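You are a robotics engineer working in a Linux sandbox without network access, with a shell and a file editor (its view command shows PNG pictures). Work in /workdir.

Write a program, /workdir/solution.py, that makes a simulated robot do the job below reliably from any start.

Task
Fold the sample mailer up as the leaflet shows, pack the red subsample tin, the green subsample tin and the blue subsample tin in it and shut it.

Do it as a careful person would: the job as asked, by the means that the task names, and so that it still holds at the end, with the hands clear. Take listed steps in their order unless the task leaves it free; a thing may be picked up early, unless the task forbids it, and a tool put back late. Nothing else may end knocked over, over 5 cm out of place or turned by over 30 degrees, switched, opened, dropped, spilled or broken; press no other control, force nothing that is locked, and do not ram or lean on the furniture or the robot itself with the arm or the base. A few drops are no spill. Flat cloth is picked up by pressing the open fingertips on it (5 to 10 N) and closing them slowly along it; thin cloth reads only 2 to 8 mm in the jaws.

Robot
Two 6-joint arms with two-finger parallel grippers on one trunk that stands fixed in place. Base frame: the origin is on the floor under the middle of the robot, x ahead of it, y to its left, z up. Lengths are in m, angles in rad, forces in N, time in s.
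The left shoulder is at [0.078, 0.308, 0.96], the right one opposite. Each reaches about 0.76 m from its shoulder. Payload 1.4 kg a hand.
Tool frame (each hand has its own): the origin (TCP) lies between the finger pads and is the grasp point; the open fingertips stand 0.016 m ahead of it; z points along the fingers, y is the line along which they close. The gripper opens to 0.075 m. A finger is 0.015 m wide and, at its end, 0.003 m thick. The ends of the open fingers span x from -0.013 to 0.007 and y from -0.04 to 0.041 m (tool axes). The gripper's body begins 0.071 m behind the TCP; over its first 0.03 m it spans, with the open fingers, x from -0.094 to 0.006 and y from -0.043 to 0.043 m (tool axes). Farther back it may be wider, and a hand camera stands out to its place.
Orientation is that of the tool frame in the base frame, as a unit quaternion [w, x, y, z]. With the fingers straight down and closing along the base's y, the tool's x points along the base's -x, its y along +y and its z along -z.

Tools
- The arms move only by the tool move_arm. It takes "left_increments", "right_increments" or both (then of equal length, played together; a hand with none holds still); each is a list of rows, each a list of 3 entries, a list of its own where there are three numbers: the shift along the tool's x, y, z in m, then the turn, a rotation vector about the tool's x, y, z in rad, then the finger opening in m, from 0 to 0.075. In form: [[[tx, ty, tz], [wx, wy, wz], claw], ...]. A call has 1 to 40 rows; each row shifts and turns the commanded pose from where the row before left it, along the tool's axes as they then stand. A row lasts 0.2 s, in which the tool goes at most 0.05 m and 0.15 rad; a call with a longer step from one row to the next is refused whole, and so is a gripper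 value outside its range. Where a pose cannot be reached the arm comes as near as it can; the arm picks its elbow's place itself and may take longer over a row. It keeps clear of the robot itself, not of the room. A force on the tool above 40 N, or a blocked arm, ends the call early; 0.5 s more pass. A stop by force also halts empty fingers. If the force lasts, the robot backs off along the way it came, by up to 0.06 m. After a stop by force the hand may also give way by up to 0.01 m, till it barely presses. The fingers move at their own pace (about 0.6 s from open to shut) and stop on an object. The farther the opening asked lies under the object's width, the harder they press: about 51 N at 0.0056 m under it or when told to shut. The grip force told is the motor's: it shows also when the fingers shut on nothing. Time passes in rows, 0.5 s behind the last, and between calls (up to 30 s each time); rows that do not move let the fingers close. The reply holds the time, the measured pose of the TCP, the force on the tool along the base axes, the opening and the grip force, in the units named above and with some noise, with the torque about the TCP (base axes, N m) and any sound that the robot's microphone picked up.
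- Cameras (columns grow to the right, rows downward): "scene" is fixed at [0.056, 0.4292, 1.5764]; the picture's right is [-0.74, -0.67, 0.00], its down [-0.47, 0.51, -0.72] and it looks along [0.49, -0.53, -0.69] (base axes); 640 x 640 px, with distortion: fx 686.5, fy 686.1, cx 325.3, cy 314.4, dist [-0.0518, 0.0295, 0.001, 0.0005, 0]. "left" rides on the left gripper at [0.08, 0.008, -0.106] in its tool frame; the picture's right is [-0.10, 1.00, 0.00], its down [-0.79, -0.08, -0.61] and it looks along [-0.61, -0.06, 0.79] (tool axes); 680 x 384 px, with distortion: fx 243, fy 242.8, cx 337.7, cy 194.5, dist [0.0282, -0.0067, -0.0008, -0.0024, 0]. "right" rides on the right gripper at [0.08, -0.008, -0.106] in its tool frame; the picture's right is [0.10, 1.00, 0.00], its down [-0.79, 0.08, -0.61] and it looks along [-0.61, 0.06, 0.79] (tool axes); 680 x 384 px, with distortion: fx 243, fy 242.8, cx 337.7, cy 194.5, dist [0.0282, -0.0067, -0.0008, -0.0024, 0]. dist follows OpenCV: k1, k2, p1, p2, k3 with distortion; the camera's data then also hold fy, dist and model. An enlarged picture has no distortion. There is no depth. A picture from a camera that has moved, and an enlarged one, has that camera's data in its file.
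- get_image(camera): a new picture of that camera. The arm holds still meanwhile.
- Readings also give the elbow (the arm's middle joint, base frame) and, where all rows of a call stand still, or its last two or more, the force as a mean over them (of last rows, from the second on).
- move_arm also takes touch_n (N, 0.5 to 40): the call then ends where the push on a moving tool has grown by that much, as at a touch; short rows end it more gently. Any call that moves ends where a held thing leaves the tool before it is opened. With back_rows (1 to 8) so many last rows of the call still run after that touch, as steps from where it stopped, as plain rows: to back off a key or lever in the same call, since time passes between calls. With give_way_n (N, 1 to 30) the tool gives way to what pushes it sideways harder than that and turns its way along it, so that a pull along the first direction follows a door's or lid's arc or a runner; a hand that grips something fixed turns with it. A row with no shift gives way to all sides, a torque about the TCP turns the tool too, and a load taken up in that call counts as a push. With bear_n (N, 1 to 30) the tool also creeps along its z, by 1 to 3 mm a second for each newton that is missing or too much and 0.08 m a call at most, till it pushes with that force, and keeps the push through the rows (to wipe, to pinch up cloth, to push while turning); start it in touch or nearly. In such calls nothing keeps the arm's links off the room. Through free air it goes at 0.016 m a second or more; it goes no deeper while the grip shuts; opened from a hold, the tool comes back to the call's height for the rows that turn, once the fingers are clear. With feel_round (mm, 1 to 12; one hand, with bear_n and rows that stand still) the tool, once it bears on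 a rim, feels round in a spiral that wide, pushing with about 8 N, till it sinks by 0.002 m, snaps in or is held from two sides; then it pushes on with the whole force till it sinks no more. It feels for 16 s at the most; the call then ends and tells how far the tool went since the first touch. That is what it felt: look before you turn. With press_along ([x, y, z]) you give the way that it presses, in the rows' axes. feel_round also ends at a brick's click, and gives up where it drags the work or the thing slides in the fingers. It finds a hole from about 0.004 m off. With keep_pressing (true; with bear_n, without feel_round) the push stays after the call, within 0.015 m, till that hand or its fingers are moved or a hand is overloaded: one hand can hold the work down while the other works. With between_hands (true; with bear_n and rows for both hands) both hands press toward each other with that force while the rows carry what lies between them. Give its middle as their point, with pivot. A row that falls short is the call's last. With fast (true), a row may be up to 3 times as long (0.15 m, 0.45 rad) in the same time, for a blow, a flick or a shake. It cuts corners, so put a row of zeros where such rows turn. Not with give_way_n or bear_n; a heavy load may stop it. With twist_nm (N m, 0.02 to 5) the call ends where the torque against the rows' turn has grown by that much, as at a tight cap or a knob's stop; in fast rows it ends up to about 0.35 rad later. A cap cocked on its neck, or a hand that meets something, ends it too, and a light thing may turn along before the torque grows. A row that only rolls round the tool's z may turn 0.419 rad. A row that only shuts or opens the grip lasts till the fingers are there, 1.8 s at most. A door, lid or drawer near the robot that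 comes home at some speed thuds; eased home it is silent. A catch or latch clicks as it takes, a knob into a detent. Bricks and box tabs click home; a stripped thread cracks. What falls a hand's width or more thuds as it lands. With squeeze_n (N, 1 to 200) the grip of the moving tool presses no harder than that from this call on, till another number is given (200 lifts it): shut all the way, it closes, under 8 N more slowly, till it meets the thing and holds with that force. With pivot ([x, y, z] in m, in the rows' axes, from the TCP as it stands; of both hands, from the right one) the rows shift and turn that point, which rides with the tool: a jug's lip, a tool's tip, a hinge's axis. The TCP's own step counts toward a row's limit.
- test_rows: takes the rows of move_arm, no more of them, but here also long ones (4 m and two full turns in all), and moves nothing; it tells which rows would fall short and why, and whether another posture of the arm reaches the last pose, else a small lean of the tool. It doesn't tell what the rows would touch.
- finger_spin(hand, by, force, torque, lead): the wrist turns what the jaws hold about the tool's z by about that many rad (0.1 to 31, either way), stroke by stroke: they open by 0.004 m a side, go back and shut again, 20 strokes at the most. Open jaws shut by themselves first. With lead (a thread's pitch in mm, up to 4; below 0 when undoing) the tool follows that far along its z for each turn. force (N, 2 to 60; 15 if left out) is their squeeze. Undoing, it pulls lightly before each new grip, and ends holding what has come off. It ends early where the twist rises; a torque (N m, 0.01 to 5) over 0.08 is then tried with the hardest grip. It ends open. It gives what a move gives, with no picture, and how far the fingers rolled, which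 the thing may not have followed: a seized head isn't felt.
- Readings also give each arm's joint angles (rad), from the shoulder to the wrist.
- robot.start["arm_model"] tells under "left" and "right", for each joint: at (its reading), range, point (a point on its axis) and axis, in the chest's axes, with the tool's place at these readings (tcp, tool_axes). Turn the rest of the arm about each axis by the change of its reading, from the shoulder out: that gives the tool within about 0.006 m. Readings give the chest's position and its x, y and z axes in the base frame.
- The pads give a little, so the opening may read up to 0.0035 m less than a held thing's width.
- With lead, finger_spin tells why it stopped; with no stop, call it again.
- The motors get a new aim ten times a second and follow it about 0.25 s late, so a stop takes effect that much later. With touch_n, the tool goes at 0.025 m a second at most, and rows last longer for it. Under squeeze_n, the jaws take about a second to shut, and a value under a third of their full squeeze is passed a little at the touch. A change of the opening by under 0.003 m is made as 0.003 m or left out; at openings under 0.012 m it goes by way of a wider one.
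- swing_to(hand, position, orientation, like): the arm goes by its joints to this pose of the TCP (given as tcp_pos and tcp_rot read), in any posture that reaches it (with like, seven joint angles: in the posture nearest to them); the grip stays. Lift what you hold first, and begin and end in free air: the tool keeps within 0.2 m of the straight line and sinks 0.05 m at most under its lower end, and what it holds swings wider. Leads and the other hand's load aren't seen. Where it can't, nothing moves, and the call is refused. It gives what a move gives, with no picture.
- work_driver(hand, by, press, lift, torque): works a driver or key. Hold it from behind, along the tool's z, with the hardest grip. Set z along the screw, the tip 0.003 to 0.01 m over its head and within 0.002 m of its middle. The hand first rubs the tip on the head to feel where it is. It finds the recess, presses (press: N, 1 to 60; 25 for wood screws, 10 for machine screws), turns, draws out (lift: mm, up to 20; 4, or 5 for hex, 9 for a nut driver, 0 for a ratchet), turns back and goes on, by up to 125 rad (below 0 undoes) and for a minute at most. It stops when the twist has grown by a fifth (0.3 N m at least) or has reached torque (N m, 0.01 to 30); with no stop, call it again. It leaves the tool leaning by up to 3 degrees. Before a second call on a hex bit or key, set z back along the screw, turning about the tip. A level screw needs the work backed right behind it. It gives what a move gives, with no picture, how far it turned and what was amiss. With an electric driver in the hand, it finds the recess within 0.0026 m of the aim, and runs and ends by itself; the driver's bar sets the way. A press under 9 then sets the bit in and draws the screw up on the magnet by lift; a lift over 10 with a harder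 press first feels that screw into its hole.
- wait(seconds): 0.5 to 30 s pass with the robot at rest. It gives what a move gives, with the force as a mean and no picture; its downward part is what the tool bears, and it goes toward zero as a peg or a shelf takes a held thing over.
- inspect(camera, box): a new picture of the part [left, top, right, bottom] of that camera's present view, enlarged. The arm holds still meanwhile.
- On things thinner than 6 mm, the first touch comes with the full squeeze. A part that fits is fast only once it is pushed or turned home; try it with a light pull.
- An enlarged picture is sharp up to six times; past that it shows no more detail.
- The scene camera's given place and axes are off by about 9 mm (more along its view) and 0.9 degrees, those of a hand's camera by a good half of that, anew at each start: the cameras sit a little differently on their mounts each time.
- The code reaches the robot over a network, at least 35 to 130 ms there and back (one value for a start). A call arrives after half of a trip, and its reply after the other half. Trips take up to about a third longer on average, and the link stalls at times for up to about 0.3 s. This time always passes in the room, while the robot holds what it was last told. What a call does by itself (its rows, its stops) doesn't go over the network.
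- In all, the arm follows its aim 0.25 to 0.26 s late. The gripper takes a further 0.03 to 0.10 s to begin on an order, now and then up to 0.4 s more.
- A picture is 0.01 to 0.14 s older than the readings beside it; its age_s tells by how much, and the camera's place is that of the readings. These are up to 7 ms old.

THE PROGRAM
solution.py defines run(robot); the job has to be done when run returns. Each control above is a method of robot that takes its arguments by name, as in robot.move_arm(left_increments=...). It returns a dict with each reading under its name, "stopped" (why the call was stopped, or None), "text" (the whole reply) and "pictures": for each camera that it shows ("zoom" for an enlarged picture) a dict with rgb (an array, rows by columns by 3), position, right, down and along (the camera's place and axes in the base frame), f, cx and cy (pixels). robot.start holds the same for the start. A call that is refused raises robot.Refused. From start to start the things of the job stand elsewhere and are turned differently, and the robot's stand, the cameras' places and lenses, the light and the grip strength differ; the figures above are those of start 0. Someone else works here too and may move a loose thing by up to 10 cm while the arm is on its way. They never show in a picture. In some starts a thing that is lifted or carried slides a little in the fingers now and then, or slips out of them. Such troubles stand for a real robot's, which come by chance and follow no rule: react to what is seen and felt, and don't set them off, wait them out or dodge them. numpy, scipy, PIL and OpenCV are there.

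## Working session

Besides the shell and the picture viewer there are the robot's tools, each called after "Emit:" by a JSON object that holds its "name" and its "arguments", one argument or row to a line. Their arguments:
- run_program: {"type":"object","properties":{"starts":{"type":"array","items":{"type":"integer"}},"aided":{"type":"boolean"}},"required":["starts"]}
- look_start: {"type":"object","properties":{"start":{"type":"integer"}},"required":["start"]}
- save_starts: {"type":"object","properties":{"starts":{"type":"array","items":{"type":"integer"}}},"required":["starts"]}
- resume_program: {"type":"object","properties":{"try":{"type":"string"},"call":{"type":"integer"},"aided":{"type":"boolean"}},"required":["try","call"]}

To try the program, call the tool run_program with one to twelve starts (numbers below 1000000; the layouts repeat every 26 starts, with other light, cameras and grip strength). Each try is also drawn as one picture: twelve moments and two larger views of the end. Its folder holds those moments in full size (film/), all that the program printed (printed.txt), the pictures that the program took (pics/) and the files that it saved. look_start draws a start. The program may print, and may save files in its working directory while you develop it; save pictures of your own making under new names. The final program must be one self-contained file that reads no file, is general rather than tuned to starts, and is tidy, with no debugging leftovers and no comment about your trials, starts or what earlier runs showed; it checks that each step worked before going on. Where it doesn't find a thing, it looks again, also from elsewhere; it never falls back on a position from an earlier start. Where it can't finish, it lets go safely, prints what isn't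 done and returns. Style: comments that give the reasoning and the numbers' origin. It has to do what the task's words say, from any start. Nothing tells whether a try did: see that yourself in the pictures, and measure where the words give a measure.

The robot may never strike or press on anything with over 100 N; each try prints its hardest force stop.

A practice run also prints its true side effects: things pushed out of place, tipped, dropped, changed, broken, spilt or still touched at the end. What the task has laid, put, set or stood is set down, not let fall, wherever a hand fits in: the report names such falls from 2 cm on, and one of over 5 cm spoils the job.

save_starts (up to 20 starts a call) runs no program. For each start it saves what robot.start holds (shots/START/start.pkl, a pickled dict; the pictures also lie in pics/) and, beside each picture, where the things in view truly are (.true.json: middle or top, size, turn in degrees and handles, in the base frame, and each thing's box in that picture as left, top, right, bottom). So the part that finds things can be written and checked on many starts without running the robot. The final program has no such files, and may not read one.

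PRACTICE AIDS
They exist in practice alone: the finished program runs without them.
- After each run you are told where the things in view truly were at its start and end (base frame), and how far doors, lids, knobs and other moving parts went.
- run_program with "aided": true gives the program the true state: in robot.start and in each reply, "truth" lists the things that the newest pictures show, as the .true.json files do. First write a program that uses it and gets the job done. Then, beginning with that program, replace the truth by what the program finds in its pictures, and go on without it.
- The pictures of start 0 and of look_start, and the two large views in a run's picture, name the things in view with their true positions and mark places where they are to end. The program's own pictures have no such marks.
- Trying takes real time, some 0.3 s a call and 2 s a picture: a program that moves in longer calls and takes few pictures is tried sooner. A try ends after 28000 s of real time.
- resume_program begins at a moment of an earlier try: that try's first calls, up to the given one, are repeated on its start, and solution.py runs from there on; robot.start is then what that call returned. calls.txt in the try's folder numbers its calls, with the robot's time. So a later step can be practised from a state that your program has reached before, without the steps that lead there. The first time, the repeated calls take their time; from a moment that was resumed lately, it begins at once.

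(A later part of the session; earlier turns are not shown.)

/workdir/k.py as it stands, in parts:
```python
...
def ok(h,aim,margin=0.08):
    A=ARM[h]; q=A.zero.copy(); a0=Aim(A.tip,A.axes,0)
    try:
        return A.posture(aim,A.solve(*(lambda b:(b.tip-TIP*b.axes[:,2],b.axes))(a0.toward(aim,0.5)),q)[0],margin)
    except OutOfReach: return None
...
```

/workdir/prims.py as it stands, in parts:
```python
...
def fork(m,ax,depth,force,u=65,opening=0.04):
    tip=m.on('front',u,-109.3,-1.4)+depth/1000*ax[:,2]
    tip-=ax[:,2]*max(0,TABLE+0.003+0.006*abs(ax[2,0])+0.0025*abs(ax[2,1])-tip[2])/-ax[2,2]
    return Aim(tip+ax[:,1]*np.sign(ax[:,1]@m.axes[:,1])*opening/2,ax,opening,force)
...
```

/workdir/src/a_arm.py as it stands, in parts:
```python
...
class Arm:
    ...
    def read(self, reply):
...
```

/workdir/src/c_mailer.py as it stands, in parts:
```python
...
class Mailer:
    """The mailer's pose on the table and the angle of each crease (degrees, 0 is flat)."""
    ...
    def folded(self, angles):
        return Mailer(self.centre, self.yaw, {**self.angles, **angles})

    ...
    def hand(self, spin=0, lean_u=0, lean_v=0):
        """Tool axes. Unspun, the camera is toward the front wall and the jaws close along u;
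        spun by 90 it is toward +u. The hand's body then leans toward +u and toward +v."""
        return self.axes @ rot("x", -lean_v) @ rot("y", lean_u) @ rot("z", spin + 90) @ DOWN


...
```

```bash
cd /workdir && cat prims.py
```

```text
def pry(x,jobs,end=22,squeeze=12,down=18,start=-2.3,gap=67):
    g=x.g; m=x.model()
    def Q(lean,F=0,z=2.8,gap=gap,wc=gap+8):
        o={}
        for hand,(heel,way,spin) in jobs.items():
            way=m.axes@np.array([*way,0.0]); base=m.hand(spin); f=np.sign(base[:,1]@way)
            R=rot(np.cross(way,UP),lean)@base
            o[hand]=Aim(m.at(*heel,z+2.5*max(0,math.sin(math.radians(lean))))+f*gap/2000*R[:,1],R,wc/1000,-F*UP)
        return o
    def seq(*qs): return {h:[q[h] for q in qs] for h in jobs}
    G=gap+8; late=down if end<25 else 11
    g.travel(Q(start,0,50,G)); g.move(Q(start,0,12,G)); g.settle(*jobs)
    g.move(seq(Q(start,0,2.8,G),Q(start,down,2.8,G)),step=0.005)
    g.move(Q(start,down,wc=0),hold=5,squeeze_n=squeeze)
    g.move(seq(Q(20,down,wc=0,gap=gap-4),Q(end,late,wc=0,gap=gap-4)),swing=0.05); x.look('crack',''.join(h[0] for h in jobs))
    g.move(Q(end,late,gap=gap-4),hold=3,squeeze_n=200); g.move(seq(Q(end,0,3,G),Q(end/2,0,30,G),Q(0,0,60,G))); x.look('re','',update=True)
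def hold(x,hand,u,v,lu,lv,F=20,w=0,spin=None,above=50):
    side=x.g.arms[hand].side
    H=lambda z,F=0:x.T(u,v,z,90*side if spin is None else spin,lu,lv,w,(0,-0.006*lv*F,-F),low=True)
    x.g.travel({hand:H(above)}); x.g.move({hand:H(10)},step=0.008); x.g.settle(hand); x.g.move({hand:[H(2.8),H(2.8,F)]},step=0.005)
    return H
def fork(m,ax,depth,force,u=65,opening=0.04):
    tip=m.on('front',u,-109.3,-1.4)+depth/1000*ax[:,2]
    tip-=ax[:,2]*max(0,TABLE+0.003+0.006*abs(ax[2,0])+0.0025*abs(ax[2,1])-tip[2])/-ax[2,2]
    return Aim(tip+ax[:,1]*np.sign(ax[:,1]@m.axes[:,1])*opening/2,ax,opening,force)
def tilted(m,th):
    a=m.folded({'back':th}); R=rot(m.axes[:,0],-th); p=m.at(0,51.5,1.4)
    a.frames={'base':(R@m.axes,p+R@(m.at(0,0,1.4)-p))}; return a
def lift_base(x):
    T=x.T; g=x.g; m=x.model(); ax=m.hand(90,8,-25); V=m.axes[:,1]; f0=m.angles['front']
    def Lf(th,k=1,f=None,depth=16):
        a=tilted(m.folded({'front':f0 if f is None else f}),th); e=a.on('front',65,-109.3); r=unit(m.at(65,51.5,0)-e)
        return fork(a,ax,min(depth,((e[2]-TABLE)*1000-2)/0.9),k*(np.interp(th,(25,60),(2.5,0.8))*r+np.interp(th,(10,30),(2.2,1.2))*np.cross(m.axes[:,0],r)))
    p=Lf(0,0); back=p.but(tip=p.tip-0.012*V)
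    x.move(R=back.but(tip=back.tip+0.05*UP))
    H=hold(x,'left',-45,85,-22,0,w=30)
    x.move(R=back.but(tip=back.tip+0.006*UP)); g.settle('right'); x.move(R=[back,p,p.but(push=2.5*V)],step=0.004)
    x.move(R=[Lf(0,1,f0+4),Lf(0,1,15),Lf(0,1,22)],step=0.006)
    x.move(R=[Lf(t,1,22) for t in (3,10,20,30,40,50,60,72)],step=0.01); x.look('lift'); chk('72',tilted(m,70),H(2.8),Lf(70))
    e=Lf(30,0)
    x.move(R=[Lf(72,0,20),Lf(50,0,15),e,e.but(tip=e.tip-0.025*V),e.but(tip=e.tip-0.025*V+0.05*UP),T(260,-20,170,60,30,0)],step=0.02)
    x.move(L=[H(2.8),H(10),T(-45,50,70,-90,-22,0)],step=0.01); x.look('free',update=True)
def wing_sweep(x,top=163):
    T=x.T; g=x.g
    H=lambda z,F=0:T(-30,0,z,-90,-18,-7,0,(0,0,-F),low=True)
    a=g.arms['left'].aim.but(push=np.zeros(3)); x.move(L=[a,a.but(tip=a.tip+0.008*UP),H(10)],step=0.01); g.settle('left'); x.move(L=[H(2.8),H(2.8,22)],step=0.005)
    x.look('held',update=True)
    if MOCK: x.ang.update(bw=30,fw=50)
    m=x.model(); U=m.axes[:,0]; V=m.axes[:,1]
    def W(th,sw,p,opening=0,M=0.17,down=None,u=94,r=126):
        a=m.folded({'back':th,'right wing':p}); fr=a.frame('back')[0]; t=math.radians(th)
        F=fr@[0,0,M/r*1000] if down is None else -down*UP-V*(M/r*1000+down*math.cos(t))/math.sin(t)
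        q=Aim(a.on('right wing',u,51.5+r),rot(U,th-90)@rot(UP,-p)@m.hand(90,90-sw),opening,F); chk(th,a,H(2.8) if th<90 else None,q); return q
    th=m.angles['back']; w0=W(th,-5,28,0.046,0); n=m.frame('back')[0][:,2]; w1=w0.but(tip=w0.tip-0.013*n); out=w1.but(tip=w1.tip+U*0.05)
    x.travel(R=out.but(tip=out.tip+UP*0.06)); x.move(R=out); g.settle('right'); x.move(R=w1,step=0.01)
    x.move(R=[w0.but(opening=0.02)]); x.move(R=w0.but(opening=0),squeeze_n=10,hold=4)
    for t,sw,p in ((42,3,26),(54,10,22),(66,20,15),(78,32,5),(89,35,-5)):
        g.follow('right',[W(t,sw,p)],step=0.012,most=2)
    x.move(R=W(89,35,-3),squeeze_n=200,hold=3,leaning=True); x.move(R=W(89,35,-3,down=10),leaning=True); x.look('89')
    x.move(L=[H(2.8),H(10),T(-40,-10,70,-90,-18,-10),T(-200,-40,90,-90,-18,-5),T(-215,40,110,-90,-15,8)],step=0.03)
    Wd=lambda t,d,M:W(t,35,np.interp(t,(89,110,150),(-3,-6,-22)),down=d,M=M)
    x.move(R=[Wd(*k) for k in ((98,10,0.18),(108,8,0.19),(120,6,0.19),(140,4.5,0.24))],step=0.008,leaning=True); x.look('140',update=True)
    x.save('d0'); back_press(x,top)
    x.move(R=Wd(134,3,0.16))
    x.move(R=[Wd(*k) for k in ((120,5,0.12),(105,7,0.06),(94,7,0),(94,0,0))],step=0.012)
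    e=W(94,35,0,0.04,0); x.move(R=e,hold=2); e=e.but(tip=e.tip-0.04*e.axes[:,2]); x.move(R=[e,e.but(tip=e.tip+m.axes@[0.06,-0.03,0])]); x.look('rest',update=True)
def back_press(x,top=163):
    g=x.g; m=x.model(); V=m.axes[:,1]
    def P(th,F=0,gap=0):
        a=m.folded({'back':th}); p=Aim(a.on('back',-45,51.5+45,-1.4-gap)+0.003*UP,m.hand(-90,-25,3),0,-F*(UP+V*np.interp(th,(130,150),(0.27,0.05))))
        chk(f'P{th}',a,p); return p
    p=P(134,0,8); out=p.but(tip=p.tip+0.02*UP+0.01*V)
    x.move(L=[out.but(tip=out.tip-0.1*m.axes[:,0]+0.02*UP),out,p]); x.move(L=[P(136),P(140,7)],step=0.005); x.look('on')
    grip=g.arms['right'].aim; a=grip.but(push=np.zeros(3)); x.move(R=a); a=a.but(opening=0.036); x.move(R=a,hold=2); x.move(R=a.but(tip=a.tip-0.06*a.axes[:,2])); x.look('off')
    for t,F in ((150,13),(157,18),(top,22)):
        x.move(L=P(t,F),step=0.004); x.look(str(t),'l')
    x.move(L=[P(152,6),P(140,4)],step=0.006); x.look('back')
    x.move(R=a); x.move(R=a.but(opening=0),hold=4); x.move(R=grip)
    x.move(L=[P(136),p,out,out.but(tip=out.tip-0.1*m.axes[:,0]+0.02*UP),x.T(-240,20,110,-90,-20,0)],step=0.02); x.look('left')
def poke_back(x,hand,top=97):
    g=x.g; s=g.arms[hand].side; m=x.model(); U=m.axes[:,0]*s
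    def K(th,F=0,gap=0):
        a=m.folded({'back':th}); fr=a.frame('back')[0]; ax=rot(m.axes[:,0],th-90)@m.hand(s*90,s*58)
        p=Aim(a.on('lid',s*92,51.5+112,-1.4-gap+20),ax,0.04,fr[:,2]*F); chk(f'K{th}',a,**{hand[0].upper():p}); return p
    th=m.angles['back']; p=K(th,0,15); out=p.but(tip=p.tip-0.06*p.axes[:,2])
    g.travel({hand:out}); g.move({hand:p}); g.follow(hand,[K(top,0.8)],step=0.008,most=1); x.look('poke',hand[0])
    g.move({hand:K(84,0,4)},step=0.008); p=g.arms[hand].aim; g.move({hand:p.but(tip=p.tip-0.06*p.axes[:,2])}); x.look('rest',hand[0],update=True)
def front_sweep(x,top=104):
    g=x.g; T=x.T
    H=hold(x,'left',-52,29,-28,0,w=40,F=27,above=60); x.look('held',update=True)
    m=x.model(); ax=m.hand(90,28,-25); V=m.axes[:,1]
    def Fk(th,k=1,depth=15):
        a=m.folded({'front':th}); fr=a.frame('front')[0]
        return fork(a,ax,min(depth,(58*math.sin(math.radians(th))-3)/0.8),k*(fr@[0,np.interp(th,(20,50),(2.5,1.0)),np.interp(th,(10,18,50),(2.5,4,3.2))]),u=60)
    def arc(th,F):
        a=m.folded({'front':th}); fr=a.frame('front')[0]
        return Aim(a.on('front',60,-51.5-48,-1.4)+ax[:,1]*np.sign(ax[:,1]@V)*0.02,ax,0.04,fr@[0,0,F])
    th=m.angles['front']; p=Fk(th,0); back=p.but(tip=p.tip-0.012*V)
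    x.travel(R=back.but(tip=back.tip+0.09*UP))
    x.move(R=back.but(tip=back.tip+0.006*UP)); g.settle('right'); x.move(R=[back,p,p.but(push=2*V)],step=0.004)
    x.move(R=[Fk(th+4,depth=7),Fk(25,depth=8),Fk(38,depth=10),Fk(52,depth=13)],step=0.006); x.look('52')
    if not MOCK and x.ang['fw']<28: raise Trouble('fork')
    for t,F in ((65,3.2),(78,3.2),(90,3.2),(top,3.2)):
        chk(t,m.folded({'front':t}),H(2.8),arc(t,4)); g.follow('right',[arc(t,F)],step=0.01,most=3 if t<130 else 5)
    x.look('top')
    e=arc(42,0); x.move(R=[arc(t,0) for t in (90,70,55)]+[e,e.but(tip=e.tip+0.04*UP),T(200,-60,110,90,28,-15)],step=0.015); x.look('rest',update=True)
    return H
def ear(x,hand,wall,top=140,r=32):
    g=x.g; s=g.arms[hand].side; other=HANDS[s<0]; m=x.model(); U=m.axes[:,0]*s; sv=1 if wall=='back' else -1
    name=f'{hand} {wall} ear'
    def E(t,F,gap=0):
        a=m.folded({name:t})
        k,cs=((90,120),((75,90),(45,42),(-10,0))) if sv<0 else ((0,20,40,60,80,120),((0,0,0,0,5,30),(54,50,50,44,38,38),(-17,-24,-32,-40,-40,-40)))
        spin,lu,lv=[np.interp(t,k,c) for c in cs]
        p=touching(a,name,s*(90+r),sv*(51.5+22),m.hand(s*spin,s*lu,lv),F); p=p.but(tip=p.tip-gap*a.frame(name)[0][:,2])
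        chk(f'{name} {t}',a,**{hand[0].upper():p,other[0].upper():g.arms[other].aim}); return p
    t0=m.angles[name]; p=E(t0,0,0.01); out=p.but(tip=p.tip+0.04*U+0.01*UP)
    x.g.travel({hand:out.but(tip=out.tip+0.01*UP)}); g.move({hand:[out,p]})
    for t in [t for t in (-5,15,35,55,75,95,112,127) if t0+5<t<top-5]+[top]:
        g.follow(hand,[E(t,1.6)],step=0.008,most=2.5,within=0.006 if t<top else 0.003)
        if not MOCK and DEBUG: log(x.show(str(t),hand[0]))
    x.look(name,hand[0])
    e=E(70,0); g.move({hand:[E(110,0),E(90,0),e,e.but(tip=e.tip+0.04*U),e.but(tip=e.tip+0.08*U+0.05*UP)]},step=0.02); x.look('rest',hand[0],update=True)
    if MOCK: x.ang[hand[0]+wall[0]+'e']=80
DEBUG=True
def ears(x,hand,top=140):
    for wall in ('back','front'):
        for _ in range(2):
            ear(x,hand,wall,top)
            if x.ang[hand[0]+wall[0]+'e']>60: break
        else: raise Trouble('ear')
def unhold(x,hand,up=70):
    a=x.g.arms[hand].aim; a=a.but(push=np.zeros(3)); x.g.move({hand:[a,a.but(tip=a.tip+0.008*UP),a.but(tip=a.tip+up/1000*UP)]},step=0.02)
def jaw(m,s,point,lean,opening,finger,push=(0,0,0),lv=0):
    ax=m.hand(0,s*lean,lv); out=ax[:,1]*np.sign(ax[:,1]@m.axes[:,0]*s)
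    return Aim(point-finger*out*opening/2,ax,opening,push)
def raise_side(x,hand,V=-18,LV=-22):
    g=x.g; s=g.arms[hand].side; other=HANDS[s<0]; m=x.model(); U=m.axes[:,0]*s; I=hand+' inner'
    def S(o,t,i): return m.folded({hand+' outer':o,hand+' top':t,I:i})
    def Fk(o,i,k=1,lean=48):
        a=S(o,0,i); e=a.on(I,s*213.7,V,-1.4); d=min(0.02,(e[2]-TABLE-0.002)/math.cos(math.radians(lean)))
        return jaw(m,s,e+d*m.hand(0,s*lean)[:,2],lean,0.04,1,k*a.frame(I)[0]@[-s*1.0,0,1.2])
    def arc(o,t,i,F,lean=48):
        a=S(o,t,i); p=jaw(m,s,a.on(I,s*192,V,-1.4),lean,0.04,1,a.frame(I)[0]@[0,0,F],np.interp(o,(30,80),(0,LV)))
        chk(f'{o} {t} {i}',a,**{hand[0].upper():p,other[0].upper():g.arms[other].aim}); return p
    i0=m.angles[I]+m.angles[hand+' top']; p=Fk(0,i0,0); out=p.but(tip=p.tip+0.022*U)
    g.travel({hand:out.but(tip=out.tip+0.04*UP)}); g.move({hand:out.but(tip=out.tip+0.005*UP)}); g.settle(hand); g.move({hand:[out,p]},step=0.006)
    g.move({hand:[Fk(3,i0+10),Fk(12,i0+15),arc(25,3,28,1.4)]},step=0.008); x.look('25',hand[0])
    if not MOCK and x.ang.get(hand[0]+'ow',0)<12: raise Trouble('outer')
    g.follow(hand,[arc(o,3,28,1.5) for o in (45,65,80,92)],step=0.012,most=2); x.look('92',hand[0])
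    if not MOCK and x.ang.get(hand[0]+'ow',0)<60: raise Trouble('outer')
    for t,i,lean in ((8,45,45),(15,60,40),(18,80,35)):
        g.follow(hand,[arc(94,t,i,3.2,lean)],step=0.01,most=3); x.look(f'{t+i}',hand[0])
    e=arc(25,5,40,0); g.move({hand:[arc(90,15,60,0,40),arc(80,8,45,0),arc(50,5,40,0),e]}); x.look('rest',hand[0],update=True)
def roll_side(x,hand,V=-12,LV=-20):
    g=x.g; s=g.arms[hand].side; other=HANDS[s<0]; m=x.model(); U=m.axes[:,0]*s; I=hand+' inner'; O=hand+' outer'
    def S(o,t,i): return m.folded({O:o,hand+' top':t,I:i})
    def A(o,t,i,Fn,Fd,lean,opening=0.045,r=25,gap=0):
        a=S(o,t,i); p=jaw(m,s,a.on(I,s*(158+r),V,-1.4-gap),lean,opening,-1,a.frame(I)[0]@[0,0,Fn]-Fd*UP,LV)
        chk(f'{o} {t} {i}',a,**{hand[0].upper():p,other[0].upper():g.arms[other].aim}); return p
    def B(z,lean,opening,F):
        p=jaw(m,s,m.at(s*94.6,V,z),lean,opening or 0.011,1,-F*UP,LV).but(opening=opening); chk(f'B{z}',S(90,80,80),**{hand[0].upper():p,other[0].upper():g.arms[other].aim}); return p
    def look(tag): x.look(tag,hand[0]); x.near('',hand,f=0,size=200,quiet=True)
    o,t,i=[m.angles[hand+k] for k in (' outer',' top',' inner')]
    p=A(o,t,i,0,0,42,0.04,gap=10)
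    a=g.arms[hand].aim; g.move({hand:[a.but(tip=a.tip+0.05*UP+0.02*U),p.but(tip=p.tip+0.05*UP+0.03*U),p.but(tip=p.tip+0.02*U),p]},squeeze_n=200)
    g.follow(hand,[A(60,t+5,i+8,1.5,0,42,0.04),A(80,t+12,i+15,1.5,1.5,38)],step=0.012,most=2); look('80')
    if not MOCK and x.ang[hand[0]+'ow']<60: raise Trouble('outer')
    g.follow(hand,[A(88,60,45,0,4,33,r=22)],step=0.008,most=2); look('105')
    g.move({hand:B(38,26,0.034,6)},step=0.004); look('34')
    x.save('g')
    g.move({hand:B(36,14,0.024,9)},step=0.004,swing=0.05); look('24')
    g.move({hand:B(32,4,0.016,10)},step=0.004,swing=0.05); look('16')
    g.move({hand:B(30,0,0.0,10)},squeeze_n=8,hold=3); look('shut')
    g.move({hand:B(14,0,0.0,20)},step=0.003); look('slide')
    x.save('h')
    g.move({hand:B(14,0,0.0,20)},squeeze_n=30,hold=3); look('hard')
    g.move({hand:B(14,0,0.0,0)},hold=1); g.move({hand:B(14,0,0.03,0).but(tip=m.at(s*90,V,20))},hold=3,squeeze_n=200); look('open')
def hold_wall(x,hand,F=18,to=88):
    g=x.g; s=g.arms[hand].side; m=x.model()
    def H(th,w,F=0,h=35,M=0):
        a=m.folded({'front':th}); p=Aim(a.on('front',s*58,-51.5-h),rot(m.axes[:,0],90-th)@m.hand(s*90,s*22),w,-F*UP); chk(f'H{th}',a,**{hand[0].upper():p}); return p
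    th=m.angles['front']
    g.travel({hand:H(th,0.04,h=100)}); g.move({hand:[H(th,0.04,h=65),H(th,0.04)]}); g.settle(hand)
    g.move({hand:H(th,0)},hold=4,squeeze_n=200)
    g.move({hand:[H(t,0,f) for t,f in ((th,4),((th+to)/2,8),(to,10),(to,F))]},swing=0.06); x.look('pinch',hand[0],update=True)
    return H
```

```bash
cd /workdir && cat src/b_cal.py && cat mock.py && cat k.py && cat last.sh && cat mont.py
```

```text
# ---------------------------------------------------------------- pictures

class View:
    """A picture with its camera's place and axes (columns: right, down, along)."""

    def __init__(self, picture):
        self.picture = picture
        self.rgb = cv2.GaussianBlur(picture["rgb"].astype(np.float32), (0, 0), 0.7)
        self.place = np.array(picture["position"], float)
        self.axes = Rotation.from_matrix(np.array([picture[k] for k in ("right", "down", "along")]).T).as_matrix()

    def project(self, points, place=None, axes=None):
        """Pixels of points, and whether the picture shows them."""
        pic = self.picture
        local = (points - (self.place if place is None else place)) @ (self.axes if axes is None else axes)
        ahead = local[..., 2] > 0.45 * np.linalg.norm(local, axis=-1)     # the lens model holds to 63 degrees
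        x, y = (local[..., i] / np.where(ahead, local[..., 2], 1) for i in (0, 1))
        k1, k2, p1, p2, k3 = pic.get("dist", (0, 0, 0, 0, 0))
        r2 = x * x + y * y
        gain = 1 + r2 * (k1 + r2 * (k2 + r2 * k3))
        x, y = x * gain + 2 * p1 * x * y + p2 * (r2 + 2 * x * x), y * gain + p1 * (r2 + 2 * y * y) + 2 * p2 * x * y
        pixels = np.stack([pic["cx"] + pic["f"] * x, pic["cy"] + pic.get("fy", pic["f"]) * y], -1)
        inside = ((pixels > 3) & (pixels < np.array(self.rgb.shape[1::-1]) - 4)).all(-1)
        return pixels, ahead & inside

    def sample(self, pixels):
        pixels = pixels.astype(np.float32)
        return cv2.remap(self.rgb, pixels[..., 0], pixels[..., 1], cv2.INTER_LINEAR, borderMode=cv2.BORDER_REPLICATE)


# Straight cut edges of the flat blank's right half (mm), card on their left hand.
FLAT_EDGES = [[(10.7, -109.3), (90, -109.3)],
              [(91, -107.3), (112.5, -105.7), (136.7, -91.5), (136.7, -58.5)],
              [(137, -52.7), (151.8, -52.7)], [(153, -48.5), (213.7, -46), (213.7, -10)],
              [(213.7, 10), (213.7, 46), (153, 48.5)], [(151.8, 52.7), (137, 52.7)],
              [(136.7, 58.5), (136.7, 91.5), (112.5, 105.7), (100, 106.6)],
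              [(106.4, 123.6), (115.4, 132.1), (130.2, 154.2), (130.2, 185.7), (83, 201.7)],
              [(76.7, 210), (76.7, 238)], [(55, 260), (0, 260)],
              [(84, -11), (84, 11)], [(88.7, 11), (88.7, -11)]]
CARD = 0.0028       # thickness of the card (m)


def edge_points(lines, spacing=4.0):
    """Points along polylines and their mirror images, with the outward normals (mm)."""
    points, normals = [], []
    for line in lines:
        for a, b in zip(np.array(line[:-1], float), np.array(line[1:], float)):
            length, along = np.linalg.norm(b - a), unit(b - a)
            count = max(1, int((length - 3) / spacing))
            for share in (np.arange(count) + 0.5) / count:
                points.append(a + along * (1.5 + share * (length - 3)))
                normals.append((along[1], -along[0]))
    return [np.r_[a, np.array(a) * [-1, 1]] for a in (points, normals)]


def locate_camera(view, centre, yaw, guess=None, reaches=(24, 16, 10, 6, 4, 3, 3)):
    """Correct a camera's pose until the flat blank's edges lie on those in its picture.

    Returns the shift and turn, their information matrix and the count of edge points that agree.
    """
    points, normals = edge_points(FLAT_EDGES)
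    frame = rot("z", yaw)
    points = np.c_[points / 1000, np.full(len(points), CARD)] @ frame.T + centre
    normals = np.c_[normals, np.zeros(len(normals))] @ frame.T
    x = np.zeros(6) if guess is None else guess.copy()
    prior = np.diag(np.r_[[0.02] * 3, [0.08] * 3] ** -2.0)

    def shown(where, x):
        return view.project(where, view.place + x[:3], turn(x[3:]) @ view.axes)

    for reach in reaches:
        # Where the cut face shows, the edge is as vague as that face is wide.
        sight = view.place + x[:3] - points
        face = np.clip((sight * normals).sum(1) / sight[:, 2], 0, 9)
        where = points - np.outer(face > 0, UP * CARD / 2)
        pixels, good = shown(where, x)
        tangent = unit(shown(where + 1e-4 * np.cross(UP, normals), x)[0] - pixels + 1e-12)
        across = tangent[:, ::-1] * [1, -1]
        scale = ((shown(where + 1e-3 * normals, x)[0] - pixels) * across).sum(1)
        across *= np.sign(scale)[:, None]
        offsets = np.arange(-reach - 2, reach + 2.01, 0.5)
        colour = view.sample(pixels[:, None] + offsets[:, None] * across[:, None])
        bright, brown = colour.sum(2), colour[..., 0] - colour[..., 2]
        hand = (bright < 150) & (brown < 0.07 * bright + 3)
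        hand = cv2.dilate(hand.astype(np.uint8), np.ones((1, 11))) > 0
        fall = (brown[:, :-4] - brown[:, 4:]) * ~hand[:, 2:-2] * (brown > 0.1 * bright)[:, :-4]
        fall = fall * np.exp(-0.5 * (offsets[2:-2] / (1.2 * reach)) ** 2)
        peak, each = fall[:, 1:-1].argmax(1) + 1, np.arange(len(fall))
        a, b, c = (fall[each, peak + i] for i in (-1, 0, 1))
        found = offsets[2:-2][peak] + 0.25 * (a - c) / np.minimum(a - 2 * b + c, -1e-6)
        good &= (b > 10) & (b >= a) & (b >= c)
        jacobian = np.stack([((shown(where, x + d)[0] - pixels) * across).sum(1) for d in np.eye(6) * 1e-5], 1) / 1e-5
        sigma = np.hypot(0.3, 0.7 * face * np.abs(scale))
        coarse, change = reach / 4 * (reach > 3), np.zeros(6)
        for _ in range(8):
            miss = found - jacobian @ change
            weight = 0.3 * good / (sigma ** 2 + coarse ** 2 / 2) / (1 + (miss / np.hypot(2 * sigma, coarse)) ** 2) ** 2
            information = jacobian.T @ (jacobian * weight[:, None])
            change = np.linalg.solve(information + prior, jacobian.T @ (weight * found) - prior @ x)
        x += change
    return x, information + prior, int((good & (np.abs(found - jacobian @ change) < 2.5 * sigma)).sum())


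class Sight:
    """A hand camera's picture with the state of its arm."""

    def __init__(self, robot, arm):
        self.arm, self.view = arm, View(robot.get_image(camera=arm.hand)["pictures"][arm.hand])
        self.q = arm.q_read + arm.bend(arm.q_read) - arm.cal[:6]
        tcp, axes = arm.read_pose
        self.mount = axes.T @ (self.view.place - tcp) - [0, 0, TIP], axes.T @ self.view.axes
        self.update()

    def update(self):
        """Put the view where the arm's present calibration says it was."""
        cal = self.arm.cal
        self.tip, axes = self.arm.place(self.q + cal[:6])
        self.view.place = self.tip + axes @ (self.mount[0] + cal[6:9])
        self.view.axes = axes @ turn(cal[9:12]) @ self.mount[1]


def calibration_slopes(arm, q, mount):
    """How the camera's pose, taken about the fingertips, changes with the 18 calibration values."""
    tcp, axes, jacobian, _ = arm.chain(q)
    slopes = np.zeros((6, 18))
    slopes[:, :6] = jacobian
    slopes[:3, :6] -= skew(TIP * axes[:, 2]) @ jacobian[3:]
    slopes[:3, 6:9] = slopes[3:, 9:12] = axes
    slopes[:3, 9:12] = skew(axes @ mount) @ axes
    slopes[:3, 12:15] = slopes[3:, 15:] = np.eye(3)
    slopes[:3, 15:] = -skew(tcp + TIP * axes[:, 2] - arm.foot)
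    return slopes


POSE_NOISE = np.r_[[0.0005] * 3, [0.0017] * 3]      # what the arm model leaves unexplained (m, rad)


def calibrate(arms, batches):
    """Fit both arms' calibration and the blank's poses to camera poses measured against the blank.

    Each batch is a dict of the blank's centre and yaw while it lay still, and the sights of it.
    """
    size = 36 + 3 * len(batches)
    prior = np.r_[CAL_SPREAD, CAL_SPREAD, [0.05, 0.05, 0.2] * len(batches)] ** -2.0
    if ANCHOR: prior[36:39] = 1e10
    for _ in range(6):
        normal = np.diag(prior)
        right_side = -prior * np.r_[arms["left"].cal, arms["right"].cal, np.zeros(size - 36)]
        for number, batch in enumerate(batches):
            frame = rot("z", batch["yaw"])
            for sight in batch["sights"]:
                sight.update()
                arm, lever = sight.arm, sight.tip - sight.view.place
                spin = rotvec(frame @ sight.seen[1] @ sight.view.axes.T)
                miss = np.r_[frame @ sight.seen[0] + batch["centre"] - sight.view.place + np.cross(spin, lever), spin]
                slopes = np.zeros((6, size))
                first = 18 * HANDS.index(arm.hand)
                slopes[:, first:first + 18] = calibration_slopes(arm, sight.q + arm.cal[:6], sight.mount[0])
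                first = 36 + 3 * number
                slopes[0, first] = slopes[1, first + 1] = slopes[5, first + 2] = -1
                slopes[:3, first + 2] = -np.cross(UP, sight.tip - batch["centre"])
                carry = np.block([[np.eye(3), -skew(lever)], [np.zeros((3, 3)), np.eye(3)]])
                weight = np.linalg.inv(carry @ sight.spread @ carry.T + np.diag(POSE_NOISE ** 2))
                sight.miss = math.sqrt(miss @ weight @ miss / 6)
                weight /= 1 + (sight.miss / 3) ** 2
                normal += slopes.T @ weight @ slopes
                right_side += slopes.T @ weight @ miss
        change = np.linalg.solve(normal, right_side)
        arms["left"].cal += change[:18]
        arms["right"].cal += change[18:36]
        for batch, (dx, dy, spin) in zip(batches, change[36:].reshape(-1, 3)):
            batch["centre"] = batch["centre"] + [dx, dy, 0]
            batch["yaw"] += math.degrees(spin)
    for arm in arms.values():
        arm.tip, arm.axes = arm.place(arm.q_read + arm.bend(arm.q_read))
        arm.aim = Aim(*arm.place(arm.q + arm.bend(arm.q)), arm.aim.opening)


def measure_against_blank(sight, batch):
    """Add a sight to the batch if the flat blank's outline is found in it."""
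    guesses = [np.zeros(6)] + [np.r_[0, 0, 0, 0.06 * axis] for axis in np.r_[np.eye(3), -np.eye(3)]]
    x, information, count = max((locate_camera(sight.view, batch["centre"], batch["yaw"], guess)
                                 for guess in guesses), key=lambda fit: fit[2])
    if count < 70:
        return False
    frame = rot("z", batch["yaw"])
    sight.seen = frame.T @ (sight.view.place + x[:3] - batch["centre"]), frame.T @ turn(x[3:]) @ sight.view.axes
    sight.spread = np.linalg.inv(information)
    batch["sights"].append(sight)
    return True


CAMERA_AT = np.array([0.08, 0, -0.122])     # the hand camera, from the fingertips, in tool axes (m)
CAMERA_LOOKS = np.array([-0.61, 0, 0.79])


def calibration_aims(arm, target, count, taken, lowest):
    """Poses that look at the target and between them tell most about the arm's calibration."""
    random = np.random.default_rng(len(taken))
    candidates = []
    for _ in range(600):
        axes = (rot("x", arm.side * random.uniform(-10, 45)) @ rot("y", random.uniform(-35, 25))
                @ rot("z", arm.side * random.uniform(-50, 120)) @ DOWN)
        looks = axes @ CAMERA_LOOKS
        if looks[2] > -0.5:
            continue
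        camera = target + np.r_[random.uniform(-0.09, 0.09, 2), 0] - looks * random.uniform(0.2, 0.36)
        aim = Aim(camera - axes @ CAMERA_AT, axes, 0.0)
        # Stay ahead of the robot's own shelf, above the tins and on this arm's side.
        if not (TABLE + lowest < aim.tip[2] < TABLE + lowest + 0.1 and camera[2] > TABLE + 0.1
                and camera[0] > 0.25 and aim.tip[0] > 0.25 and arm.side * aim.tip[1] < 0.08):
            continue
        try:
            q = arm.posture(aim, arm.q, 0.12)
        except OutOfReach:
            continue
        candidates.append((aim, q, calibration_slopes(arm, q, CAMERA_AT) / POSE_NOISE[:, None]))
        if len(candidates) == 60:
            break
    known = np.diag(CAL_SPREAD ** -2.0)
    for q in taken:
        slopes = calibration_slopes(arm, q, CAMERA_AT) / POSE_NOISE[:, None]
        known += slopes.T @ slopes
    chosen = []
    while candidates and len(chosen) < count:
        chosen.append(candidates.pop(int(np.argmax([np.linalg.slogdet(known + s.T @ s)[1] for _, _, s in candidates]))))
        known += chosen[-1][2].T @ chosen[-1][2]
    return [aim for aim, q, _ in sorted(chosen, key=lambda candidate: arm.side * -candidate[1][5])]
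import sys,pickle,json,os,copy
src=open('solution.py').read(); os.makedirs('/tmp/mock',exist_ok=True); os.chdir('/tmp/mock'); G={}; exec(compile(src,'solution.py','exec'),G)
import numpy as np
from scipy.spatial.transform import Rotation as Rot
G['log']=(lambda *a:print(*a)) if len(sys.argv)>2 else (lambda *a:None)
class Mock:
    class Refused(Exception): pass
    def __init__(s,n):
        s.start=pickle.load(open(f'/workdir/shots/{n}/start.pkl','rb'))
        s.start['truth']=json.load(open(f'/workdir/shots/{n}/pics/000_scene.true.json'))['things']
        s.K={h:G['Arm'](s.start,h) for h in ('left','right')}; s.q={h:s.K[h].zero.copy() for h in s.K}; s.qc=copy.deepcopy(s.q)
        s.cmd={h:(np.array(s.start[h+'_tcp_pos']),s.K[h].read_pose[1]) for h in s.K}; s.rep=dict(s.start); s.n=0; s.t=0
    def move_arm(s,**kw):
        s.n+=1; s.rep=dict(s.rep)
        for h in s.K:
            rows=kw.get(h+'_increments')
            if not rows: continue
            p,R=s.cmd[h]
            for t,w,g in rows:
                assert np.linalg.norm(t)<=0.05 and np.linalg.norm(w)<=0.15
                p=p+R@t; R=R@Rot.from_rotvec(w).as_matrix()
                s.qc[h]=s.K[h].solve(p,R,s.qc[h])[0]; c=s.qc[h]+G['SAG']; s.q[h]=np.clip(s.q[h],c-G['PLAY'],c+G['PLAY'])
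            s.cmd[h]=(p,R); a,A=s.K[h].chain(s.q[h])[:2]
            s.rep[h+'_tcp_pos']=a.tolist(); s.rep[h+'_tcp_rot']=Rot.from_matrix(A).as_quat()[[3,0,1,2]].tolist(); s.rep[h+'_gripper_width']=g
            s.rep[h+'_joint angles']=np.insert(s.q[h],2,0).tolist(); n=len(rows)
        s.t+=n*0.2+0.6; s.rep['time']=s.t
        return s.rep
    def adopt(s,arms,n):
        s.__init__(n)
        for h,A in arms.items(): s.q[h]=A.q_read.copy(); s.qc[h]=A.q_read.copy(); s.cmd[h]=A.command; s.rep[h+'_tcp_pos']=A.read_pose[0]; s.rep[h+'_tcp_rot']=Rot.from_matrix(A.read_pose[1]).as_quat()[[3,0,1,2]].tolist(); s.rep[h+'_joint angles']=np.insert(A.q_read,2,0).tolist()
    def wait(s,seconds): return s.rep
    def inspect(s,camera,box): r=dict(s.start); r['pictures']={'zoom':s.start['pictures'][camera]}; return r
    def get_image(s,camera): return s.start
for n in sys.argv[1].split(','):
    m=Mock(int(n))
    try: G['run'](m); print(n,'ok',m.n,round(m.t))
    except G['Trouble'] as e:
        import traceback; print(n,'call',m.n,e,[f.lineno-src[:src.index('def run(')].count('\n') for f in traceback.extract_tb(e.__traceback__) if f.name=='run'])
import pickle,json,os,numpy as np
src=''.join(open(f'/workdir/src/{n}.py').read() for n in ('a_arm','b_cal','c_mailer','dev')); exec(src)
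start=pickle.load(open('/workdir/shots/14/start.pkl','rb')); ARM={h:Arm(start,h) for h in HANDS}
def ok(h,aim,margin=0.08):
    A=ARM[h]; q=A.zero.copy(); a0=Aim(A.tip,A.axes,0)
    try:
        return A.posture(aim,A.solve(*(lambda b:(b.tip-TIP*b.axes[:,2],b.axes))(a0.toward(aim,0.5)),q)[0],margin)
    except OutOfReach: return None
def low(aim): return min(p[:,2].min() for k,p in hand_cloud(aim).items() if k!='tip')*1000-740
_HC={}
def cloud(aim):
    k=round(aim.opening,3)
    if k not in _HC:
        c=hand_cloud(Aim([0,0,0],np.eye(3),k)); _HC[k]=(np.concatenate([c['tip'],c['fing']]),np.concatenate([c['body'][::2],c['wrist'],c['cam'][::2]]))
    return [aim.tip+p@aim.axes.T for p in _HC[k]]
def pdist(m,name,p):
    f=m.flat(name,p); cs=np.array(PANELS[name][3],float); al=unit(np.roll(cs,-1,0)-cs); off=f[:,None,:2]-cs
    d=np.maximum(0,-(al[:,0]*off[...,1]-al[:,1]*off[...,0]).min(1)); return np.hypot(d,np.maximum(0,abs(f[:,2])-1.4)).min()
def gap(m,aim,ignore=(),skip=()):
    f,b=cloud(aim); al=np.r_[f,b]; o=[((b[:,2].min()-TABLE)*1000,'table')]
    for n in PANELS:
        if n not in skip: o.append((pdist(m,n,b if n in ignore else al),n))
    return min(o)
def apart(a,b):
    from scipy.spatial import cKDTree
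    return cKDTree(np.concatenate(cloud(a))).query(np.concatenate(cloud(b)))[0].min()*1000
n=$(ls -d runs/* | sort | tail -1 | cut -d_ -f1); for d in ${n}_*; do echo $d; cat $d/log.txt 2>/dev/null | cut -c1-${1:-250}; done
import sys,glob
from PIL import Image, ImageDraw
d=sorted(glob.glob('runs/*'))[-1]
pat=sys.argv[1] if len(sys.argv)>1 else '*zoom'
cols=int(sys.argv[2]) if len(sys.argv)>2 else 4
sz=int(sys.argv[3]) if len(sys.argv)>3 else 480
sl=eval('slice('+sys.argv[4]+')') if len(sys.argv)>4 else slice(None)
if len(sys.argv)>5: d=glob.glob('runs/'+sys.argv[5]+'*')[0]
f=sorted(sum([glob.glob(f'{d}/pics/{p}.png') for p in pat.split(',')],[]),key=lambda p:int(p.split('/')[-1].split('_')[0]))
f=[p for p in f if not p.split('/')[-1].startswith('000_')][sl]
ims=[Image.open(p) for p in f]
ims=[i.resize((sz,sz*i.size[1]//i.size[0]),Image.LANCZOS).point(lambda v:int(255*(v/255)**0.75)) for i in ims]
h=max(i.size[1] for i in ims)
W=Image.new('RGB',(cols*sz,h*((len(f)+cols-1)//cols)))
for i,(p,im) in enumerate(zip(f,ims)):
    ImageDraw.Draw(im).text((4,4),p.split('/')[-1],fill=(255,255,0))
    W.paste(im,((i%cols)*sz,(i//cols)*h))
W.save('v/m.png'); print(d,len(f))
```

View /workdir/start0/pics/000_scene.png

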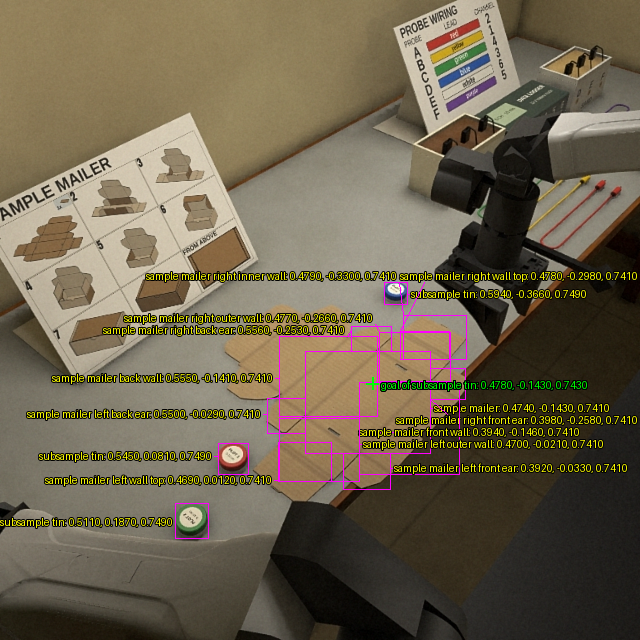

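```bash
cd /workdir && for r in 050 051 056; do echo == $r; cut -c1-220 runs/${r}_*/log.txt | head -9; done; python3 mont.py '*zoom' 4 400 0,8 056
```

```text
== 050
b | l e[1 -5 -1] w0.0 g41 F[4 8 -0] P[0.0 0.0 0.0] | r e[2 0 1] w0.0 g42 F[-0 -7 -1] P[0.0 0.0 0.0] | M[435, -41, 769] -96 t32 bw=32 fw=11 liw=13 riw=13
held | l e[2 -6 -9] w40.0 g0 F[5 3 28] P[-0.0 0.0 -27.0] | r e[2 1 1] w0.0 g42 F[-2 -5 -1] P[0.0 0.0 0.0] | M[427, -40, 741] -96 t0 bw=31 fw=11 liw=13 riw=13
38 | l e[1 -5 -9] w40.0 g0 F[3 2 27] P[-0.0 0.0 -27.0] | r e[5 -8 -6] w40.6 g3 F[2 -8 -6] P[-1.7 5.9 2.0] | M[428, -40, 742] -95 t0 bw=31 fw=26 liw=13
== 051
b | l e[1 -5 -1] w0.0 g41 F[4 8 -0] P[0.0 0.0 0.0] | r e[2 0 1] w0.0 g42 F[-0 -7 -1] P[0.0 0.0 0.0] | M[435, -41, 769] -96 t32 bw=32 fw=11 liw=13 riw=13
held | l e[1 -4 -9] w40.0 g0 F[5 4 28] P[-0.0 -0.0 -27.0] | r e[2 1 1] w0.0 g42 F[-2 -5 -1] P[0.0 0.0 0.0] | M[427, -40, 741] -96 t0 bw=30 fw=11 liw=13 riw=13
52 | l e[1 -4 -9] w40.0 g0 F[2 4 28] P[-0.0 -0.0 -27.0] | r e[6 -13 -12] w40.6 g3 F[0 -7 -7] P[0.0 3.1 1.2] | M[429, -41, 742] -95 t0 bw=30 fw=31 liw=13
top | l e[1 -3 -9] w40.0 g0 F[2 3 28] P[-0.0 -0.0 -27.0] | r e[1 4 3] w40.0 g0 F[2 -12 15] P[-1.1 9.3 -12.2] | M[431, -42, 741] -94 t0 bw=30 fw=150 lfe=-38 rfe=-38 riw=13
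rest | l e[1 -3 -9] w40.0 g0 F[2 2 28] P[-0.0 -0.0 -27.0] | r e[-0 2 1] w0.0 g41 F[-1 -1 -3] P[0.0 0.0 0.0] | M[431, -42, 741] -94 t0 bw=30 fw=81 lfe=-19 liw=13 rfe=-19 riw=13
SAVE c 82
held | l e[-1 -3 -5] w0.0 g41 F[1 1 24] P[0.0 -0.0 -22.0] | r e[-1 0 1] w0.0 g41 F[-2 0 -2] P[0.0 0.0 0.0] | M[431, -42, 741] -94 t0 bw=30 fw=81 lfe=-19 liw=13 rfe=-19 riw=13
89 | l e[-1 -4 -5] w0.0 g42 F[1 1 24] P[0.0 -0.0 -22.0] | r e[3 5 -3] w2.0 g55 F[1 6 10] P[-0.4 -2.0 -8.1] | M[428, -42, 741] -95 t0 bw=81 fw=81 l=8 lfe=-19 liw=13 rlw=-3 tf=-7
free | l e[0 -3 -4] w0.0 g42 F[2 4 -2] P[0.0 0.0 0.0] | r e[3 5 -3] w2.0 g54 F[1 6 13] P[-0.4 -2.0 -8.1] | M[428, -42, 742] -95 t0 bw=80 l=9 lfe=-19 liw=13 riw=13 rlw=-3
== 056
b | l e[1 -5 -1] w0.0 g41 F[4 8 -0] P[0.0 0.0 0.0] | r e[2 0 1] w0.0 g42 F[-0 -7 -1] P[0.0 0.0 0.0] | M[435, -41, 769] -96 t32 bw=32 fw=11 liw=13 riw=13
held | l e[2 -7 -9] w39.9 g0 F[4 2 29] P[0.0 0.0 -27.0] | r e[2 1 1] w0.0 g42 F[-2 -5 -1] P[0.0 0.0 0.0] | M[427, -40, 741] -96 t0
52 | l e[1 -6 -9] w40.0 g0 F[3 3 28] P[0.0 0.0 -27.0] | r e[9 -13 -13] w40.4 g2 F[-0 -6 -7] P[0.0 3.1 1.2] | M[430, -42, 742] -94 t0 bw=30 fw=28
top | l e[1 -5 -9] w40.0 g0 F[2 2 29] P[0.0 0.0 -27.0] | r e[2 1 -0] w40.0 g0 F[2 -5 1] P[0.4 0.2 -0.2] | M[434, -43, 741] -92 t0 fw=10
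rest | l e[1 -5 -9] w40.0 g1 F[1 3 28] P[0.0 0.0 -27.0] | r e[-1 -0 3] w0.0 g41 F[-2 -2 -3] P[0.0 0.0 0.0] | M[434, -43, 741] -92 t0
SAVE c 75
held | l e[2 -6 -5] w0.0 g42 F[1 -2 24] P[0.0 -0.0 -22.0] | r e[-1 1 5] w0.0 g41 F[-1 -1 -2] P[0.0 0.0 0.0] | M[434, -43, 741] -92 t0
89 | l e[2 -7 -5] w0.0 g42 F[1 1 24] P[0.0 -0.0 -22.0] | r e[3 7 -3] w2.1 g54 F[-1 5 13] P[0.1 0.2 -9.2] | M[433, -43, 741] -92 t0 bw=79 l=10 rlw=-2 tf=-4
140 | l e[1 1 0] w0.0 g41 F[-2 -9 -1] P[0.0 0.0 0.0] | r e[3 4 3] w2.0 g54 F[1 0 4] P[-0.2 3.3 -3.5] | M[431, -45, 741] -92 t0 bw=134 l=6 rlw=-18 tf=-1
runs/056_start15 8
```

View /workdir/v/m.png

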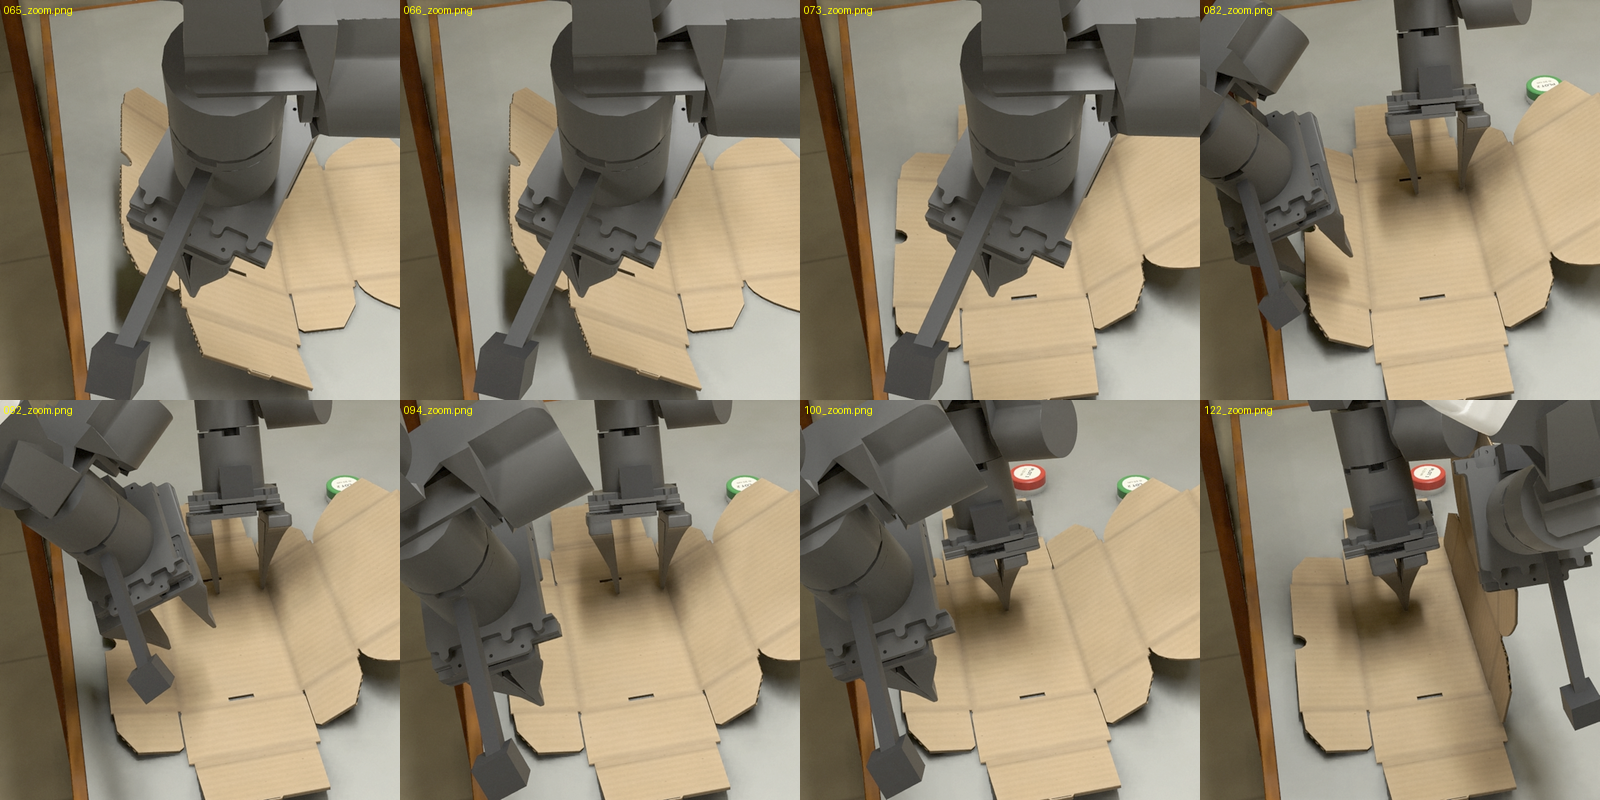

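```bash
cd /workdir && cat > s1.py <<'E'
exec(open('k.py').read()); exec(open('prims.py').read())
for c,yaw in (((0.427,-0.04,0.74),-96),((0.41,-0.03,0.74),-100)):
  m=Mailer(c,yaw,{'back':31,'front':11}); V=m.axes[:,1]
  print(c,yaw)
  for u in (0,30,60):
    for spin,lu in ((90,5),(90,15),(90,28),(90,40)):
        o=''
        for lv in (-25,-32,-40,-48):
            r=''
            for th in (11,30,55):
                a=m.folded({'front':th}); p=fork(a,m.hand(spin,lu,lv),12,0*V,u=u,opening=0.03)
                r+='+' if ok('right',p) is not None else '.'
            o+=f' {lv}:{r}'
        print(u,spin,lu,o)
E
python3 s1.py
```

```text
(0.427, -0.04, 0.74) -96
0 90 5  -25:+++ -32:+++ -40:+++ -48:+++
0 90 15  -25:+++ -32:+++ -40:+++ -48:+++
0 90 28  -25:+++ -32:+++ -40:+++ -48:+++
0 90 40  -25:+++ -32:+++ -40:+++ -48:+++
30 90 5  -25:+++ -32:+++ -40:+++ -48:+++
30 90 15  -25:+++ -32:+++ -40:+++ -48:+++
30 90 28  -25:+++ -32:+++ -40:+++ -48:+++
30 90 40  -25:+++ -32:+++ -40:+++ -48:+++
60 90 5  -25:+++ -32:+++ -40:+++ -48:+++
60 90 15  -25:+++ -32:+++ -40:+++ -48:+++
60 90 28  -25:+++ -32:+++ -40:+++ -48:+++
60 90 40  -25:+++ -32:+++ -40:+++ -48:.++
(0.41, -0.03, 0.74) -100
0 90 5  -25:+++ -32:+++ -40:+++ -48:+++
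0 90 15  -25:+++ -32:+++ -40:+++ -48:+++
0 90 28  -25:+++ -32:+++ -40:+++ -48:+++
0 90 40  -25:+++ -32:+++ -40:+++ -48:+++
30 90 5  -25:+++ -32:+++ -40:+++ -48:+++
30 90 15  -25:+++ -32:+++ -40:+++ -48:+++
30 90 28  -25:+++ -32:+++ -40:+++ -48:+++
30 90 40  -25:+++ -32:+++ -40:+++ -48:+++
60 90 5  -25:+++ -32:+++ -40:+++ -48:+++
60 90 15  -25:+++ -32:+++ -40:+++ -48:+++
60 90 28  -25:+++ -32:+++ -40:+++ -48:+++
60 90 40  -25:+++ -32:+++ -40:+++ -48:.++
```

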